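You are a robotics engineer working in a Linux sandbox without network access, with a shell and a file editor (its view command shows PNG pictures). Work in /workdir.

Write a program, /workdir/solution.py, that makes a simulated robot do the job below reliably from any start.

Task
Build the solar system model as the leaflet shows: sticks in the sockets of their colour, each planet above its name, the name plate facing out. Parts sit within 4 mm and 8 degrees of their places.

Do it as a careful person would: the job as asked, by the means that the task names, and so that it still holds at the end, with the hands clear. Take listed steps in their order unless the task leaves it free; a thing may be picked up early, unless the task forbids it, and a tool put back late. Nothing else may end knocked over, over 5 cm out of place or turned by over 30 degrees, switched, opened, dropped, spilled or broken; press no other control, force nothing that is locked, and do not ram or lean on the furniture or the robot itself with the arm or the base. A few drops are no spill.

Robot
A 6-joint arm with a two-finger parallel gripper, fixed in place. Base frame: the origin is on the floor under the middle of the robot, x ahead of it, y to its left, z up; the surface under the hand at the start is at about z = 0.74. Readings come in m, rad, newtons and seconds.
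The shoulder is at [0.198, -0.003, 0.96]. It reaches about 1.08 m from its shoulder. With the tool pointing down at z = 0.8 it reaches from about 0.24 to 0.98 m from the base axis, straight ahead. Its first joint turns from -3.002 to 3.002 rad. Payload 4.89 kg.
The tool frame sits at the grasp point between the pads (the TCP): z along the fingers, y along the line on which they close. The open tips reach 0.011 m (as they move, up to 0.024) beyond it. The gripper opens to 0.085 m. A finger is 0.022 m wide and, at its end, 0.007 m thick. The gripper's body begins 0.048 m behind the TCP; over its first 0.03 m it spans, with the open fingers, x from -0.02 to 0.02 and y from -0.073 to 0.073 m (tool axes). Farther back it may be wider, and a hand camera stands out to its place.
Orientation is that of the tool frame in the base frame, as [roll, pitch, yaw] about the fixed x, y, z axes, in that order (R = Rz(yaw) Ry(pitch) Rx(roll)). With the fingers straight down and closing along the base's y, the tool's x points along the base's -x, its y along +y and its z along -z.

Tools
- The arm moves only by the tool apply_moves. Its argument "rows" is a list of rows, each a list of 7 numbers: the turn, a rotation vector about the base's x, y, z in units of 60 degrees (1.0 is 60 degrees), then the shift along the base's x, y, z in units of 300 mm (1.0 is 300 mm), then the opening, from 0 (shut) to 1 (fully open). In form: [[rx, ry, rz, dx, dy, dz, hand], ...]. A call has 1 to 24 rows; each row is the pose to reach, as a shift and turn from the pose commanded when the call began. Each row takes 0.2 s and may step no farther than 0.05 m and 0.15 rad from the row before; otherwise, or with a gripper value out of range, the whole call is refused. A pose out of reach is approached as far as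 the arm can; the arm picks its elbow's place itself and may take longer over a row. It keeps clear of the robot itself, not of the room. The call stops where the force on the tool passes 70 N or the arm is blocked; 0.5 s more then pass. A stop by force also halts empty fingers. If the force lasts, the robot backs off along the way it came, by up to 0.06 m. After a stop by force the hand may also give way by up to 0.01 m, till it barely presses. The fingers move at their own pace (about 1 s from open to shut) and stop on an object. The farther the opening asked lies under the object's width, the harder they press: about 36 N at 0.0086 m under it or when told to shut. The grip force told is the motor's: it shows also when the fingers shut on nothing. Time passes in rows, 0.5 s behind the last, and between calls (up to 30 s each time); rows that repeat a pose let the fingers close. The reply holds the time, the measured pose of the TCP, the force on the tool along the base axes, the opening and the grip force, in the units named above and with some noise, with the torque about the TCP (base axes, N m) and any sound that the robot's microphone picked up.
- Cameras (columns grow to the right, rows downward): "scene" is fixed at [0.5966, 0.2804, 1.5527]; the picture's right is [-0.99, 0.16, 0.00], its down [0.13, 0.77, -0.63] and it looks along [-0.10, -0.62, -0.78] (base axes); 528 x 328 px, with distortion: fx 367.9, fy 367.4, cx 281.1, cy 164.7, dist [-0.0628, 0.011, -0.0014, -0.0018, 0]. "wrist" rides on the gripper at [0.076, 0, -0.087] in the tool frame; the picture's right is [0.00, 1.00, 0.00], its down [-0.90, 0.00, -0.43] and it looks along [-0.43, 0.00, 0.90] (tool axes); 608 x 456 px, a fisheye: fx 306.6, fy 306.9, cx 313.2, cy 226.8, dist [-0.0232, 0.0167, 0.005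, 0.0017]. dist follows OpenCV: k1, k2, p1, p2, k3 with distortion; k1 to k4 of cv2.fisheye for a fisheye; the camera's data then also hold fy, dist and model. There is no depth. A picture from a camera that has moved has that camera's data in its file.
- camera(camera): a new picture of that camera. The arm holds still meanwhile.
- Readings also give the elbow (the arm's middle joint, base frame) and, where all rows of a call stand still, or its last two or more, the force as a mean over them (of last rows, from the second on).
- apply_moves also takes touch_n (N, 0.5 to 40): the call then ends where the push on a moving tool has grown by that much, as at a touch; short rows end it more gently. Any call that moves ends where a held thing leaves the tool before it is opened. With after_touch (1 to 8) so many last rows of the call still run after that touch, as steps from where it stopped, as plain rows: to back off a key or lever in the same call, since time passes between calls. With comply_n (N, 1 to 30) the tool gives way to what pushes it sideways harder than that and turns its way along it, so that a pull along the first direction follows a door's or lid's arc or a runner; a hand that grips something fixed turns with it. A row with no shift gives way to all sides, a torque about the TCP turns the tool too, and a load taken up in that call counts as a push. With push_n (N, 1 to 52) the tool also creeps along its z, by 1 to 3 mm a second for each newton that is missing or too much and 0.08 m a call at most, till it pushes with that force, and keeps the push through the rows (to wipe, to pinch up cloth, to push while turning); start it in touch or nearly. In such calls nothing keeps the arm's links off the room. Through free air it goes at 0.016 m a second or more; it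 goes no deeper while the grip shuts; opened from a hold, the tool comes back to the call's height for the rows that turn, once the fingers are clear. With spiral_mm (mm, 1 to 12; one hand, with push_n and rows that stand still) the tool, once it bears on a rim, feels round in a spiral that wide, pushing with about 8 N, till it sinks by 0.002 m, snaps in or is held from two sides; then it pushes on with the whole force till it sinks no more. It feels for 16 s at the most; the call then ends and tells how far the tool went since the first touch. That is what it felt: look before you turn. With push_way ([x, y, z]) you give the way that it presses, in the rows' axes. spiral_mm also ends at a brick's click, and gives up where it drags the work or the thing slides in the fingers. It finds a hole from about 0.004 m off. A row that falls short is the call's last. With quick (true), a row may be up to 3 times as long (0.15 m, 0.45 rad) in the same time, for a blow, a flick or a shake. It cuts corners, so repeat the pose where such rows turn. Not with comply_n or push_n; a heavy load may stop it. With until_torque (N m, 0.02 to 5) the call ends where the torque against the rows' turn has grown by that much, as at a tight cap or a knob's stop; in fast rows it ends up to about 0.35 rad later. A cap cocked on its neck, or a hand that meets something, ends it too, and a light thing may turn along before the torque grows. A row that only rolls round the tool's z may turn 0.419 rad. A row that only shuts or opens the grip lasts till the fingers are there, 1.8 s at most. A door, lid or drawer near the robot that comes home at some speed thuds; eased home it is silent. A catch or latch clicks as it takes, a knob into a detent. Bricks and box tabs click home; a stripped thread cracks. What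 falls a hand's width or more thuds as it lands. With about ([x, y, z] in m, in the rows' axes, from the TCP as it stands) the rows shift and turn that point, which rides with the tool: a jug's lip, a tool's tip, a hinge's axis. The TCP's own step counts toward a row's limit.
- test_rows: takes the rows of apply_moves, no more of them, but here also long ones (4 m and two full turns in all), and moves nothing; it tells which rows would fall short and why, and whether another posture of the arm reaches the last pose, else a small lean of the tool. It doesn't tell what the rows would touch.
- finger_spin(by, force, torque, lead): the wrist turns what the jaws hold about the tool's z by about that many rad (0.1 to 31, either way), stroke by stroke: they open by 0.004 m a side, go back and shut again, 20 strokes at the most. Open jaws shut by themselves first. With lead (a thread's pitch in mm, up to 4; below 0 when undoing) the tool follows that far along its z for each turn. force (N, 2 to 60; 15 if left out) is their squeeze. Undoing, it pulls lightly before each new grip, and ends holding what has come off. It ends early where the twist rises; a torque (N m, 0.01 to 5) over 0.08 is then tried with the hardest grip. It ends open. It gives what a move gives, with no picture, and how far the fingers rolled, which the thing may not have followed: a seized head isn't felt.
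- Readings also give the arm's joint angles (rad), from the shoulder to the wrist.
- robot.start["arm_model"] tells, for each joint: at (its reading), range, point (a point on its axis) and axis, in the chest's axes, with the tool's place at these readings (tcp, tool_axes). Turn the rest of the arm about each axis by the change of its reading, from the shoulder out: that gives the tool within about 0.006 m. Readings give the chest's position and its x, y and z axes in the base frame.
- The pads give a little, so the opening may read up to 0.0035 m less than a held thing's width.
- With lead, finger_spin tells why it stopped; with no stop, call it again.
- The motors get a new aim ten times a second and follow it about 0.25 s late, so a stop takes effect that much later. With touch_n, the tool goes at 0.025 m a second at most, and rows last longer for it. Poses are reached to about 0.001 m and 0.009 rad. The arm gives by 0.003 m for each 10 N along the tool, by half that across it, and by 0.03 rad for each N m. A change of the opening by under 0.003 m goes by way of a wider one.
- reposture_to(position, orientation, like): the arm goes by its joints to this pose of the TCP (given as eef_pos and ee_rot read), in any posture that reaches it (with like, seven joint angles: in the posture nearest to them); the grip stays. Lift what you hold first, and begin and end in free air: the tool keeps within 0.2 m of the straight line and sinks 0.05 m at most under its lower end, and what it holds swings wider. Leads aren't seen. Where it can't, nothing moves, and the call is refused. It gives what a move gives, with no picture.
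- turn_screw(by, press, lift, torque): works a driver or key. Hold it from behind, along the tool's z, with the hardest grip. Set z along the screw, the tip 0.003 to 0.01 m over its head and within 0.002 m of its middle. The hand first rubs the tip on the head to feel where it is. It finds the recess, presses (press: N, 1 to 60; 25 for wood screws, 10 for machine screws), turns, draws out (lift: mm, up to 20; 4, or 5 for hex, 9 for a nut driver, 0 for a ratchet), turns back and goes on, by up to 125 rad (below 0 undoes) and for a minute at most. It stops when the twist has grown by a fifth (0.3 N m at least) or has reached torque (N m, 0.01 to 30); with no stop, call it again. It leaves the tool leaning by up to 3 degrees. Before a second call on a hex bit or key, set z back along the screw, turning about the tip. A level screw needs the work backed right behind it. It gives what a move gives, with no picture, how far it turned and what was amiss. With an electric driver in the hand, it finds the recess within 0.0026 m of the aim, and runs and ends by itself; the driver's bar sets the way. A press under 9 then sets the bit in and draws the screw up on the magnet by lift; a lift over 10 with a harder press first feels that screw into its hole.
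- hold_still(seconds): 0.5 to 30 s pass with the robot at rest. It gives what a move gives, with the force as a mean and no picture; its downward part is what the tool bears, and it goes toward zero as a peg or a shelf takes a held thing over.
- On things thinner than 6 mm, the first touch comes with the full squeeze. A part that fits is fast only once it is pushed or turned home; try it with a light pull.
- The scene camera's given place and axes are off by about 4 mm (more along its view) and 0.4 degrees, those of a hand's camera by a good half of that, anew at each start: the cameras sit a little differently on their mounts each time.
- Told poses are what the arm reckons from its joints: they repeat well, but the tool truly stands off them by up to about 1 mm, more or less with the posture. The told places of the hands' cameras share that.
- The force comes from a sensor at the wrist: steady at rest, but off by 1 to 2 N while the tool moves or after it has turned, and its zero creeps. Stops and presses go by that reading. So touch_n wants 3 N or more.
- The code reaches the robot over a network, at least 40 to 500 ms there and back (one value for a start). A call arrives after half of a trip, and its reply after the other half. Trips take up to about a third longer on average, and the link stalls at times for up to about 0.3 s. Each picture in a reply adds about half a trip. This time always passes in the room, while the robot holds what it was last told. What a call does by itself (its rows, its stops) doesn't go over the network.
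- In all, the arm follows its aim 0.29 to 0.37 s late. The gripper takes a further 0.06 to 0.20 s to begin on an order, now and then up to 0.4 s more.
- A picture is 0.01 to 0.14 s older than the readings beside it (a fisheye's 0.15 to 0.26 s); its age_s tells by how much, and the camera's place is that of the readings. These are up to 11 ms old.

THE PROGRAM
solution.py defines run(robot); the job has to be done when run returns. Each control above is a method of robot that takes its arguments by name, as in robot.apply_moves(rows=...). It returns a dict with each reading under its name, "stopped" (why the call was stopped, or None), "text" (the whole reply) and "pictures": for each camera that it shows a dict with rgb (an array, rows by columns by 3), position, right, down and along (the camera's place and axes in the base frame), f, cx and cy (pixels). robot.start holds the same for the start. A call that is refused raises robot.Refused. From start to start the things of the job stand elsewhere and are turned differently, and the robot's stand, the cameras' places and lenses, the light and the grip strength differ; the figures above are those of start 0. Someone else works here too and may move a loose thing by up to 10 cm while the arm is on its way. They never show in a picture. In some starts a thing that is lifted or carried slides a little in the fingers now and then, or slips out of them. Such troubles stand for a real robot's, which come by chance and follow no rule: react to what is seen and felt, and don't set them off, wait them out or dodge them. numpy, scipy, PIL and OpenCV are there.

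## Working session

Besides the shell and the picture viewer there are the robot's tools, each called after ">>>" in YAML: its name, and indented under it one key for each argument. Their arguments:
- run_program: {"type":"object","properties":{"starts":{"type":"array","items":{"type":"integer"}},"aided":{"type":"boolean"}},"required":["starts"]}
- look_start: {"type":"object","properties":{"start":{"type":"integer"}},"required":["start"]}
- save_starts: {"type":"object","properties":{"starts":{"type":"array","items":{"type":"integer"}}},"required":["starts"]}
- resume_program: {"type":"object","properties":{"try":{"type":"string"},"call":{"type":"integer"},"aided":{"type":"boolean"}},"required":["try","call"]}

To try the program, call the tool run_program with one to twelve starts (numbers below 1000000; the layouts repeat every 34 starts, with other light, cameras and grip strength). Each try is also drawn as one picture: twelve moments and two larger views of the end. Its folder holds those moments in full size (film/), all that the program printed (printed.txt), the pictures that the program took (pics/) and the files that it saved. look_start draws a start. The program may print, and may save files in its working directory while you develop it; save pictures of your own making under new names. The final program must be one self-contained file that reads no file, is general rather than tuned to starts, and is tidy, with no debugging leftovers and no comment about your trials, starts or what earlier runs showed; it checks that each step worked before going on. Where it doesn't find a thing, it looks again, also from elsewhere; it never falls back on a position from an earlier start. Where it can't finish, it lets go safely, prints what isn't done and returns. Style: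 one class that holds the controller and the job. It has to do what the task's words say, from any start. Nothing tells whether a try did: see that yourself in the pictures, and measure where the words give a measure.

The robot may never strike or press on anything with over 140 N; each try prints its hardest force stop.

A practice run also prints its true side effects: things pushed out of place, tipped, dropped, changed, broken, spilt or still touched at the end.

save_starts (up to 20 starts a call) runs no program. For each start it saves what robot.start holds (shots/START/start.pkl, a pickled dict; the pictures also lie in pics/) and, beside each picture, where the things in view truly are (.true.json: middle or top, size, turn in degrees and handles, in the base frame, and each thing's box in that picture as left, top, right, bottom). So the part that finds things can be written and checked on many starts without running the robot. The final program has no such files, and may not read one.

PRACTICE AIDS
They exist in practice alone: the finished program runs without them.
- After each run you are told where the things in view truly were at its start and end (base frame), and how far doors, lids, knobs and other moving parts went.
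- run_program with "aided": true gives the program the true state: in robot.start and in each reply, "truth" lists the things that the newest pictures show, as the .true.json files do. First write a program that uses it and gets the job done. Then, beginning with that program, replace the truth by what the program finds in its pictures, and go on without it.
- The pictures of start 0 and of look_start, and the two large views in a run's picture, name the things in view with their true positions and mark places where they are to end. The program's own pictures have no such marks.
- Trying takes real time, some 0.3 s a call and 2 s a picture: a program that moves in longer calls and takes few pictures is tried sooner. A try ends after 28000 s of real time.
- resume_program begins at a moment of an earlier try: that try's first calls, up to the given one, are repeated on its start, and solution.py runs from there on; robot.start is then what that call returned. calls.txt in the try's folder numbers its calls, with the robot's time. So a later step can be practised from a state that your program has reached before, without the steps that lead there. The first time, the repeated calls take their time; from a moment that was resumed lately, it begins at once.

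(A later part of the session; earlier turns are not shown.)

```bash
cd /workdir && ls && wc -l src/*.py && cat src/00_head.py src/10_geom.py src/20_world.py src/30_motion.py
```

```text
__pycache__
cal0.npy
core.py
dev.py
devlib.py
devsol.py
e1.py
e2.py
ed.py
fin.py
final_test.py
geo.py
lg.sh
mk.sh
natsol.py
pics
pl.sh
runs
shots
sm.sh
solution.py
src
start0
t1.py
t10.py
t11.py
t12.py
t13.py
t14.py
t15.py
t16.py
t17.py
t18.py
t19.py
t2.py
t20.py
t21.py
t3.py
t4.py
t5.py
t6.py
t7.py
t8.py
t9.py
v
vw.py
    83 src/00_head.py
   101 src/10_geom.py
   127 src/20_world.py
   207 src/30_motion.py
   206 src/40_vision.py
   159 src/50_survey.py
   163 src/60_parts.py
   107 src/62_axis.py
   106 src/65_study.py
   441 src/70_hand.py
   163 src/90_job.py
  1863 total
"""Builds the solar system model in the order of its leaflet.

The hand camera finds the things on the table by colour and measures them by fitting their known
outlines to its pictures. Grips and routes are chosen against a simple model of the table top.
Every part is measured again in the hand, lowered until it is felt to sit, and looked at afterwards.
Lengths are in metres and angles in radians, unless a line says otherwise.
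"""
import heapq
from itertools import islice, product
from types import SimpleNamespace as Bag

import cv2
import numpy as np
from scipy import ndimage
from scipy.spatial.transform import Rotation

UP = np.array([0.0, 0.0, 1.0])
TABLE_Z, BOARD_Z, DISC_Z, RIM_Z, SOCKET_FLOOR_Z, SLOT_Z = 0.740, 0.748, 0.756, 0.778, 0.758, 0.768
OVERVIEW_Z = 1.07
TIME_LIMIT = 5400
FULL_GAP, PAD_HALF = 0.085, 0.011
PITCHES = np.radians(np.arange(-60, 36, 5))
CAMERA = np.array([0.076, 0.0, -0.087])
TRIALS = np.array([(0, 0), (2, 0), (-2, 0), (0, 2), (0, -2), (4, 0), (-4, 0)]) / 1000

# Colours as (log red/green, log blue/green), measured from the colour of the table top.
TABLE_TINT = (-0.04, -0.10)
COLOURS = dict(
    table=(0.0, 0.0), wood=(0.24, -0.26), navy=(-0.01, 0.39), paper=(0.06, 0.01), cloth=(-0.45, 0.30),
    red=(0.98, -0.06), yellow=(0.22, -1.35), green=(-0.52, -0.55), blue=(-0.34, 0.68), white=(0.07, 0.01),
    grey=(0.075, 0.02), cream=(0.13, -0.18), ocean=(-0.55, 0.57), rust=(0.99, -0.23), brown=(0.43, -0.39),
    gold=(0.21, -0.80), teal=(-0.64, 0.04), purple=(0.26, 0.82), orange=(0.58, -1.08), ivory=(0.12, -0.08),
    land=(-0.58, -0.40), sand=(0.20, -0.18))
VIVID = 0.9
SECOND_SHADE = dict(white="ivory", ocean="land", brown="sand")

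# The base, in its own frame: name -> (orbit radius, bearing in degrees, colour of socket and stick).
SOCKETS = dict(
    Mercury=(0.054, 247.5, "red"), Mars=(0.080, 292.5, "red"), Venus=(0.062, 22.5, "yellow"),
    Earth=(0.070, 157.5, "yellow"), Jupiter=(0.090, 67.5, "green"), Saturn=(0.099, 202.5, "green"),
    Uranus=(0.108, 337.5, "blue"), Neptune=(0.117, 112.5, "blue"), Sun=(0.0, 0.0, "white"))
DISC_RADIUS, SLOT_Y = 0.135, -0.116

# The parts. Sticks: colour -> (radius, length). Balls: name -> (colour, radius, depth of the hole).
STICKS = dict(red=(0.004, 0.05), yellow=(0.004, 0.07), green=(0.004, 0.09), blue=(0.004, 0.11), white=(0.006, 0.13))
BALLS = dict(
    Mercury=("grey", 0.011, 0.012), Mars=("rust", 0.0125, 0.012), Venus=("cream", 0.014, 0.012),
    Earth=("ocean", 0.015, 0.012), Jupiter=("brown", 0.024, 0.012), Saturn=("gold", 0.019, 0.012),
    Uranus=("teal", 0.0175, 0.012), Neptune=("purple", 0.017, 0.012), Sun=("orange", 0.028, 0.017))
BANDED = ("Venus", "Jupiter", "Saturn", "Uranus", "Neptune")
STICK_BEVEL, FLAT_RADIUS, COLLAR_RADIUS, COLLAR_DROP = 0.0006, 0.0062, 0.0227, 0.0045
RING_OUTER, RING_INNER, RING_THICKNESS = 0.0297, 0.0197, 0.005
PLATE = np.array([0.070, 0.005, 0.034])

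# The other things on the table, each in its own frame.
SIZES = dict(table=(1.2, 0.8), rack=(0.20, 0.22), tray=(0.24, 0.30), bin=(0.215, 0.272))
CUPS = [("green", -0.075, 0.025), ("yellow", -0.025, 0.025), ("blue", 0.025, 0.025), ("red", 0.075, 0.025),
        ("yellow", -0.075, -0.03), ("blue", -0.025, -0.03), ("red", 0.025, -0.03), ("green", 0.075, -0.03),
        ("white", 0.0, 0.08)]
PEGS = [(x, y) for x in (-0.08, 0.0, 0.08) for y in (-0.055, 0.0245, 0.11)]
CUP_Z, PEG_Z, HOLDER_Y, HOLDER_Z, PEDESTAL_Y, BIN_Z = 0.766, 0.768, -0.085, 0.760, -0.113, 0.83
LEAFLET_WIDTH, LEAFLET_HEIGHT, LEAFLET_LEAN = 0.42, 0.30, 0.524


def run(robot):
    ModelBuilder(robot).build()


class ModelBuilder:
    """The controller and the job."""

    def __init__(self, robot):
        self.robot = robot
        self.reading = robot.start
        self.opening = min(robot.start["finger_gap"], FULL_GAP)
        self.arm = self.arm_lengths(robot.start)
        self.mount = np.zeros(6)
        self.tint = np.array(TABLE_TINT, np.float32)
        self.shapes = {name: self.thing_spheres(name) for name in ("table", "base", "rack", "tray", "leaflet", "bin")}
        self.things = {}
        self.parts = []
        self.held = None

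    # ------------------------------------------------------------------ geometry

    @staticmethod
    def altered(bag, **changes):
        return Bag(**{**vars(bag), **changes})

    @staticmethod
    def unit(v):
        v = np.asarray(v, float)
        return v / (np.linalg.norm(v, axis=-1, keepdims=True) + 1e-12)

    @staticmethod
    def wrap(angle):
        return (angle + np.pi) % (2 * np.pi) - np.pi

    @staticmethod
    def spin(angle):
        c, s = np.cos(angle), np.sin(angle)
        return np.array([[c, -s, 0], [s, c, 0], [0, 0, 1.0]])

    @staticmethod
    def turn(vector):
        return cv2.Rodrigues(np.asarray(vector, float))[0]

    @staticmethod
    def turn_vector(matrix):
        return Rotation.from_matrix(matrix).as_rotvec()

    def swing(self, a, b):
        """The least rotation that takes direction a to direction b."""
        axis = np.cross(a, b)
        if np.linalg.norm(axis) < 1e-9:
            axis = np.cross(a, [0.6, 0.8, 0.0]) * 1e-3 * (np.dot(a, b) < 0)
        return self.turn(self.unit(axis) * np.arccos(np.clip(np.dot(a, b), -1, 1)))

    def downward(self, heading, pitch=0.0):
        """Tool axes with the camera facing the heading and the fingers raised that way by pitch."""
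        c, s = np.cos(pitch), np.sin(pitch)
        return self.spin(heading) @ np.array([[-c, 0, s], [0, 1, 0], [-s, 0, -c]])

    def place_in(self, pose, points):
        """Points given in the frame of a thing at pose (x, y, yaw, rise), in the base frame."""
        return np.asarray(points, float) @ self.spin(pose[2]).T + [pose[0], pose[1], pose[3]]

    def local(self, name, points):
        pose = self.things[name]
        return (np.asarray(points, float) - [pose[0], pose[1], pose[3]]) @ self.spin(pose[2])

    @staticmethod
    def socket_spot(name, z):
        radius, bearing, _ = SOCKETS[name]
        return np.array([radius * np.cos(np.radians(bearing)), radius * np.sin(np.radians(bearing)), z])

    @staticmethod
    def corners(width, depth, z, y=0.0):
        return np.array([[a * width / 2, y + b * depth / 2, z] for a, b in ((-1, -1), (1, -1), (1, 1), (-1, 1))])

    @staticmethod
    def leaflet_spots(across, up):
        across, up = np.broadcast_arrays(across, up)
        spots = [across, up * np.sin(LEAFLET_LEAN), TABLE_Z + 0.004 + up * np.cos(LEAFLET_LEAN)]
        return np.stack(spots, -1).reshape(-1, 3)

    # Outlines are rows of (point, tangent, weight) and run counter-clockwise as the camera sees them.

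    def arc(self, centre, axis, radius, count, toward=None, half=np.pi):
        u = np.asarray((0.31, 0.9, 0.3) if toward is None else toward, float)
        u = self.unit(u - axis * (u @ axis))
        v = np.array([axis[1] * u[2] - axis[2] * u[1], axis[2] * u[0] - axis[0] * u[2], axis[0] * u[1] - axis[1] * u[0]])
        a = half * ((2 * np.arange(count)[:, None] + 1) / count - 1)
        return np.hstack([centre + radius * (np.cos(a) * u + np.sin(a) * v), np.cos(a) * v - np.sin(a) * u,
                          np.ones((count, 1))])

    def line(self, a, b, count):
        t = np.linspace(0.08, 0.92, count)[:, None]
        return np.hstack([a + t * (b - a), np.tile(np.append(self.unit(b - a), 1.0), (count, 1))])

    def polygon(self, corners, count):
        return np.vstack([self.line(a, b, count) for a, b in zip(corners, np.roll(corners, -1, 0))])

    def ball_outline(self, centre, radius, eye, count=48):
        ratio = radius / np.linalg.norm(eye - centre)
        axis = self.unit(eye - centre)
        return self.arc(centre + axis * radius * ratio, axis, radius * np.sqrt(1 - ratio ** 2), count)

    def rod_outline(self, foot, top, radius, eye, count=12, ends=(True, True)):
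        axis = self.unit(top - foot)
        front = self.unit(eye - foot - axis * ((eye - foot) @ axis))
        side = np.cross(axis, front) * radius
        pieces = [self.line(foot + side, top + side, count), self.line(top - side, foot - side, count)]
        for end, out, wanted in ((foot, -axis, ends[0]), (top, axis, ends[1])):
            if wanted:
                sign = 1.0 if (eye - end) @ out > 0 else -1.0
                pieces.append(self.arc(end, sign * out, radius, 8, -sign * front, 1.1))
        return np.vstack(pieces)


    def box_outline(self, centre, axes, size, sides):
        """The outline of a box whose faces on these sides (signs along its axes) are turned to the camera."""
        corners = np.array([(1, 1, -1), (1, -1, -1), (1, -1, 1), (-1, -1, 1), (-1, 1, 1), (-1, 1, -1)]) * sides * size / 2
        return self.polygon(centre + corners[::-int(np.prod(sides))] @ axes.T, 10)
    # ------------------------------------------------------------------ what is in the way

    @staticmethod
    def finger_reach(gap):
        """How far the finger tips reach beyond the TCP at this gap."""
        return np.sqrt(0.0575 ** 2 - (gap / 2 - 0.0057) ** 2) - 0.033

    def hand_boxes(self, gap):
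        """The hand as rounded boxes in the tool frame: rows of (low corner, high corner, rounding)."""
        y, z = gap / 2, self.finger_reach(gap)
        finger = np.array([
            [-0.011, y, z - 0.012, 0.011, y + 0.0075, z, 0],
            [-0.011, y, z - 0.038, 0.011, y + 0.015, z - 0.012, 0],
            [-0.0195, y, z - 0.058, 0.0195, y + 0.033, z - 0.038, 0],
            [-0.0195, 0, z - 0.075, 0.0195, min(y + 0.05, 0.075), z - 0.058, 0]])
        other = finger[:, [0, 4, 2, 3, 1, 5, 6]] * [1, -1, 1, 1, -1, 1, 1]
        body = [[-0.02, -0.074, -0.097, 0.02, 0.074, z - 0.075, 0],
                [-0.055, -0.022, -0.11, 0.04, 0.022, -0.072, 0],
                [0.04, -0.01, -0.118, 0.08, 0.01, -0.092, 0],
                [0.074, -0.008, -0.105, 0.093, 0.008, -0.086, 0.009],
                [0, 0, -0.26, 0, 0, -0.11, 0.043]]
        return np.vstack([finger, other, body])

    @staticmethod
    def chain(a, b, radius, spacing=None):
        a, b = np.asarray(a, float), np.asarray(b, float)
        count = int(np.linalg.norm(b - a) / (spacing or radius)) + 2
        return np.column_stack([np.linspace(a, b, count), np.full(count, radius)])

    def loop(self, corners, radius, spacing=None):
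        return np.vstack([self.chain(a, b, radius, spacing) for a, b in zip(corners, np.roll(corners, -1, 0))])

    def hoop(self, centre, axis, radius, thickness, count):
        return np.column_stack([self.arc(np.asarray(centre, float), axis, radius, count)[:, :3], np.full(count, thickness)])

    def thing_spheres(self, name):
        """A thing on the table as spheres (x, y, z, radius) in its own frame."""
        if name == "base":
            spheres = [self.hoop([0, 0, DISC_Z - 0.008], UP, DISC_RADIUS - 0.007, 0.008, 130),
                       self.loop(self.corners(0.074, 0.009, SLOT_Z - 0.004, SLOT_Y), 0.004)]
            for socket in SOCKETS:
                radius = 0.009 if socket == "Sun" else 0.006
                spheres += [self.hoop(self.socket_spot(socket, RIM_Z - d), UP, radius, 0.0033, 10) for d in (0.003, 0.009, 0.016)]
        elif name == "rack":
            spheres = [self.loop(self.corners(0.192, 0.212, BOARD_Z - 0.004), 0.004),
                       self.loop(self.corners(0.076, 0.009, HOLDER_Z - 0.004, HOLDER_Y), 0.004)]
            for colour, x, y in CUPS:
                spheres += [self.hoop([x, y, CUP_Z - d], UP, STICKS[colour][0] + 0.002, 0.0033, 10) for d in (0.003, 0.01)]
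        elif name == "tray":
            spheres = [self.loop(self.corners(0.232, 0.292, BOARD_Z - 0.004), 0.004),
                       self.hoop([0, PEDESTAL_Y, BOARD_Z + 0.004], UP, 0.019, 0.004, 30),
                       self.hoop([0, PEDESTAL_Y, BOARD_Z + 0.009], UP, 0.013, 0.005, 16)]
            spheres += [self.chain([x, y, BOARD_Z], [x, y, PEG_Z - 0.003], 0.0038) for x, y in PEGS]
        elif name == "bin":
            width, depth = SIZES["bin"]
            spheres = [self.loop(self.corners(width - 0.008, depth - 0.008, z), 0.007, 0.009)
                       for z in np.arange(BIN_Z - 0.004, TABLE_Z, -0.014)]
            spheres += [self.chain([x, -0.09, BIN_Z - 0.01], [x, 0.09, BIN_Z - 0.01], 0.035) for x in (-0.06, 0, 0.06)]
        elif name == "leaflet":
            across = np.linspace(-0.5, 0.5, 44) * (LEAFLET_WIDTH - 0.006)
            sheet = self.leaflet_spots(across, np.linspace(0, LEAFLET_HEIGHT, 32)[:, None]) + [0, 0.007, -0.003]
            spheres = [np.column_stack([sheet, np.full(len(sheet), 0.009)])]
        else:
            spheres = [np.empty((0, 4))]
        return np.vstack(spheres)

    def part_spheres(self, part):
        centre, (along, _, axis) = part.centre, part.axes.T
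        if part.kind == "stick":
            half = axis * (part.half - part.radius / 2)
            return self.chain(centre - half, centre + half, part.radius * 1.08)
        if part.kind == "ring":
            return self.hoop(centre, axis, RING_OUTER - 0.003, 0.0035, 48)
        if part.kind == "plate":
            rim = self.corners(PLATE[0] - 0.004, PLATE[2] - 0.004, 0)[:, :2] @ [along, axis]
            return self.loop(centre + rim, 0.003)
        return np.array([[*centre, COLLAR_RADIUS if part.name == "Saturn" else part.radius]])

    def obstacles(self, *left_out):
        """All that is known to stand on the table, but for the things and parts named, as spheres."""
        spheres = [np.empty((0, 4))]
        for name, pose in self.things.items():
            if name not in left_out:
                own = self.shapes[name]
                spheres.append(np.column_stack([self.place_in(pose, own[:, :3]), own[:, 3]]))
        for part in self.parts:
            if part.centre is not None and part.name not in left_out and not self.is_held(part):
                spheres.append(self.part_spheres(part))
        return np.vstack(spheres)

    def inside(self, name, points):
        """How far within a thing's footprint the points lie."""
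        spots = self.local(name, points)[..., :2]
        if name == "base":
            return DISC_RADIUS - np.linalg.norm(spots, axis=-1)
        if name == "leaflet":
            return ([LEAFLET_WIDTH / 2, 0.095] - np.abs(spots - [0, 0.095])).min(-1)
        return (np.array(SIZES[name]) / 2 - np.abs(spots)).min(-1)

    def ground(self, points):
        """The height of the surface under the points."""
        height = np.full(np.shape(points)[:-1], TABLE_Z)
        for name, z in (("leaflet", TABLE_Z + 0.003), ("rack", BOARD_Z), ("tray", BOARD_Z), ("base", DISC_Z)):
            if name in self.things:
                height = np.where(self.inside(name, points) > 0, z, height)
        return height

    @staticmethod
    def clearance(position, axes, boxes, spheres, limit=0.04):
        """The least distance between the boxes, carried at this pose, and the spheres."""
        spots = (spheres[:, :3] - position) @ axes
        pad = boxes[:, 6:] + limit
        near = ((spots + spheres[:, 3:] > (boxes[:, :3] - pad).min(0))
                & (spots - spheres[:, 3:] < (boxes[:, 3:6] + pad).max(0))).all(1)
        if not near.any():
            return limit
        spots = spots[near, None]
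        out = np.maximum(boxes[:, :3] - spots, spots - boxes[:, 3:6])
        distance = np.linalg.norm(np.maximum(out, 0), axis=2) + np.minimum(out.max(2), 0)
        return min(limit, (distance - boxes[:, 6] - spheres[near, 3:]).min())

    def headroom(self, position, axes, boxes):
        """The least height of the boxes, carried at this pose, over the surfaces under them."""
        picks = np.array([[a, b, c] for a in (0, 3) for b in (1, 4) for c in (2, 5)])
        spots = position + boxes[:, picks] @ axes.T
        return (spots[..., 2] - boxes[:, 6:] - self.ground(spots)).min()

    # ------------------------------------------------------------------ the arm

    @property
    def position(self):
        return np.array(self.reading["eef_pos"], float)

    @property
    def axes(self):
        return Rotation.from_euler("xyz", self.reading["ee_rot"]).as_matrix()

    @staticmethod
    def arm_lengths(start):
        model = start["arm_model"]
        points, tcp = np.array(model["point"]), np.array(model["tcp"])
        across, tool = np.array(model["axis"][1]), np.array(model["axis"][6])

        def span(a, b):
            return np.linalg.norm(np.cross(a - b, across))

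        hand = (tcp - points[5]) @ tool
        return Bag(hub=points[0] + start["chest position"], upper=span(points[3], points[1]),
                   fore=span(points[4], points[3]), wrist=span(tcp - hand * tool, points[4]), hand=hand,
                   offset=(tcp - hand * tool - points[0]) @ across, limits=np.array(model["range"])[[0, 1, 3, 4, 5, 6]])

    def posture(self, position, axes):
        """The elbow-up joint angles for a pose and spheres along the wrist and forearm; None if out of reach."""
        arm, tool = self.arm, axes[:, 2]
        wrist = position - arm.hand * tool - arm.hub
        radius = np.hypot(*wrist[:2])
        if radius < arm.offset + 0.01:
            return None
        swivel = np.arctan2(wrist[1], wrist[0]) - np.arcsin(arm.offset / radius)
        out, across, _ = self.spin(swivel).T
        link = self.unit(np.cross(tool, across))
        knuckle = wrist - arm.wrist * link
        reach, rise = knuckle @ out, knuckle[2]
        bend = (reach ** 2 + rise ** 2 - arm.upper ** 2 - arm.fore ** 2) / (2 * arm.upper * arm.fore)
        if abs(bend) >= 1:
            return None
        elbow = np.arccos(bend)
        shoulder = np.arctan2(reach, rise) - np.arctan2(arm.fore * np.sin(elbow), arm.upper + arm.fore * bend)
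        joints = np.array([swivel, shoulder, elbow, shoulder + elbow + np.arctan2(link[2], link @ out),
                           np.arccos(tool @ across), np.arctan2(np.cross(axes[:, 0], link) @ tool, -link @ axes[:, 0])])
        if (joints < arm.limits[:, 0] + 0.08).any() or (joints > arm.limits[:, 1] - 0.08).any():
            return None
        forearm_end = knuckle - arm.offset * across
        elbow_spot = arm.upper * (np.sin(shoulder) * out + np.cos(shoulder) * UP)
        spots = [wrist, wrist - 0.03 * tool, knuckle, knuckle - 0.03 * link, knuckle - arm.offset / 2 * across,
                 forearm_end - 0.02 * across, *np.linspace(forearm_end, elbow_spot, 7)]
        return Bag(joints=joints, heading=swivel - joints[5], links=arm.hub + spots)

    @staticmethod
    def link_clearance(posture, spheres):
        tall = spheres[spheres[:, 2] > posture.links[:, 2].min() - 0.15]
        distance = np.linalg.norm(posture.links[:, None] - tall[:, :3], axis=2) - tall[:, 3]
        return min(distance.min(initial=1.0), posture.links[:, 2].min() - DISC_Z) - 0.055

    def lean_and_heading(self, position, axes):
        """An orientation as a lean from straight down and a heading that counts the wrist's winding."""
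        lean = self.swing(-UP, axes[:, 2])
        forward = -lean.T @ axes[:, 0]
        heading = np.arctan2(forward[1], forward[0])
        posture = self.posture(position, axes)
        joints = self.reading["joint angles"]
        wound = posture.heading if posture else joints[0] - joints[6]
        return self.turn_vector(lean), wound + self.wrap(heading - wound)

    def crossing(self, start, goal, step):
        """Poses from one pose to another, straight where that keeps away from the robot's stand."""
        (lean0, heading0), (lean1, heading1) = self.lean_and_heading(*start), self.lean_and_heading(*goal)
        angle = np.linalg.norm(lean1 - lean0) + abs(heading1 - heading0)
        count = int(max(np.linalg.norm(goal[0] - start[0]) / step, angle / 0.135)) + 1
        hub = self.arm.hub[:2]
        least = min(0.36, np.linalg.norm(start[0][:2] - hub), np.linalg.norm(goal[0][:2] - hub))
        poses = []
        for t in np.arange(1, count + 1) / count:
            position = start[0] + t * (goal[0] - start[0])
            position[:2] = hub + (position[:2] - hub) * max(1, least / np.linalg.norm(position[:2] - hub))
            axes = self.turn(lean0 + t * (lean1 - lean0)) @ self.downward(heading0 + t * (heading1 - heading0))
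            poses.append((position, axes))
        return poses

    @staticmethod
    def straight(start, goal, axes, step):
        count = int(np.linalg.norm(goal - start) / step) + 1
        return [(start + (goal - start) * k / count, axes) for k in range(1, count + 1)]

    def route(self, start, goal, boxes, spheres, step=0.04, margin=0.02):
        """The poses up, across and down, at the least height that keeps clear; None if the arm cannot follow."""
        for height in np.arange(max(start[0][2], goal[0][2]), 1.25, 0.02):
            over = [np.append(pose[0][:2], height) for pose in (start, goal)]
            poses = self.crossing((over[0], start[1]), (over[1], goal[1]), step)
            if any(self.clearance(*pose, boxes, spheres) < margin or self.headroom(*pose, boxes) < margin for pose in poses):
                continue
            postures = [self.posture(*pose) for pose in poses]
            if None in postures:
                return None
            if all(self.link_clearance(posture, spheres) > 0.01 for posture in postures):
                rise = self.straight(start[0], over[0], start[1], step) if height > start[0][2] + 0.002 else []
                sink = self.straight(over[1], goal[0], goal[1], step) if height > goal[0][2] else []
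                return rise, poses, sink
        return None

    def rows(self, poses, origin):
        """The poses as rows for the robot; a turn goes on growing past half a circle."""
        rows, last = [], np.zeros(3)
        for position, axes in poses:
            turn = self.turn_vector(axes @ origin[1].T)
            last = min(turn, turn - 2 * np.pi * self.unit(turn), key=lambda way: np.linalg.norm(way - last))
            rows.append(np.array([*last / np.radians(60), *(position - origin[0]) / 0.3, self.opening / FULL_GAP]).tolist())
        return rows

    def reachable(self, poses):
        """Asks the robot whether it can follow these poses from where it stands."""
        picked = [poses[k] for k in np.linspace(0, len(poses) - 1, min(24, len(poses))).round().astype(int)]
        try:
            return "fall short" not in self.robot.test_rows(rows=self.rows(picked, (self.position, self.axes)))["text"]
        except self.robot.Refused:
            return False

    def follow(self, poses, rest=0, **options):
        """Moves through the poses, then rests for so many rows. Tells whether it got through."""
        origin = (self.position, self.axes)
        poses = list(poses) + [poses[-1]] * rest
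        for first in range(0, len(poses), 24):
            batch = poses[first:first + 24]
            self.reading = self.robot.apply_moves(rows=self.rows(batch, origin), **options)
            if self.reading["stopped"] or "out of reach" in self.reading["text"]:
                return False
            origin = batch[-1]
        return True

    def slide(self, position, axes=None, step=0.02, rest=0, **options):
        """A short straight move."""
        axes = self.axes if axes is None else axes
        change = self.turn_vector(axes @ self.axes.T)
        count = int(max(np.linalg.norm(position - self.position) / step, np.linalg.norm(change) / 0.1)) + 1
        poses = [(self.position + t * (position - self.position), self.turn(t * change) @ self.axes)
                 for t in np.arange(1, count + 1) / count]
        return self.follow(poses, rest, **options)

    def set_opening(self, gap):
        self.opening = float(np.clip(gap, 0, FULL_GAP))
        self.follow([(self.position, self.axes)])

    def carried_boxes(self, held):
        """The hand with what it holds."""
        if held is None:
            return self.hand_boxes(self.opening)
        spheres = self.part_spheres(self.altered(held.part, centre=held.centre, axes=held.axes))
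        spheres = spheres[np.linspace(0, len(spheres) - 1, min(len(spheres), 16)).round().astype(int)]
        return np.vstack([self.hand_boxes(held.width), spheres[:, [0, 1, 2, 0, 1, 2, 3]]])

    def travel(self, position, axes, gap=FULL_GAP, onward=0.0):
        """Goes to a pose over all that is in the way, if the arm can also go on down from there by so much.

        An empty hand opens to the gap on the way across."""
        boxes, step = self.carried_boxes(self.held), 0.025
        if self.held is None:
            boxes, step = np.vstack([boxes, self.hand_boxes(gap)[:8]]), 0.04
        legs = self.route((self.position, self.axes), (position, axes), boxes, self.obstacles(), step)
        if legs is None or not self.reachable([*legs[0], *legs[1], *legs[2], (position - onward * UP, axes)]):
            return False
        rise, across, sink = legs
        if self.held is None and gap != self.opening:
            if rise and not self.follow(rise):
                return False
            rise, across, self.opening = [], across + across[-1:] * (5 - len(across)), gap
        return self.follow(rise + across + sink, rest=2)

    def room(self, option, spheres):
        """How much room the hand and arm have at an option's pose and on the way straight up from it."""
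        position, axes = option.position, option.axes
        posture = self.posture(position, axes)
        if posture is None or self.inside("table", position + axes @ CAMERA) < -0.18:
            return -1.0
        room = self.link_clearance(posture, spheres)
        for rise in (0, 0.015, 0.035, 0.06, 0.09, 0.12):
            if room > 0:
                room = min(room, self.clearance(position + rise * UP, axes, option.boxes, spheres))
        return room

    def ranked(self, options, spheres, least=0.001, ample=0.012):
        """The options (Bags of position, axes, gap, boxes and cost) that have room, the best first."""
        heading = self.lean_and_heading(self.position, self.axes)[1]
        queue = [(option.cost, number, False, option) for number, option in enumerate(options)]
        heapq.heapify(queue)
        while queue:
            cost, number, rated, option = heapq.heappop(queue)
            if rated:
                yield option
                continue
            option.room = self.room(option, spheres)
            if option.room > least:
                cost += 3 * max(0.0, 1 - option.room / ample) ** 2
                cost += 0.08 * abs(self.lean_and_heading(option.position, option.axes)[1] - heading)
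                heapq.heappush(queue, (cost, number, True, option))

    def go_over(self, options, rise):
        """Goes to so high over the first of the options that the arm can reach, and gives that option."""
        holding = self.held is not None
        for _, option in zip(range(20), options):
            if self.travel(option.position + rise * UP, option.axes, option.gap, rise):
                return option
            if holding and not self.still_holding():
                break
        return None
```

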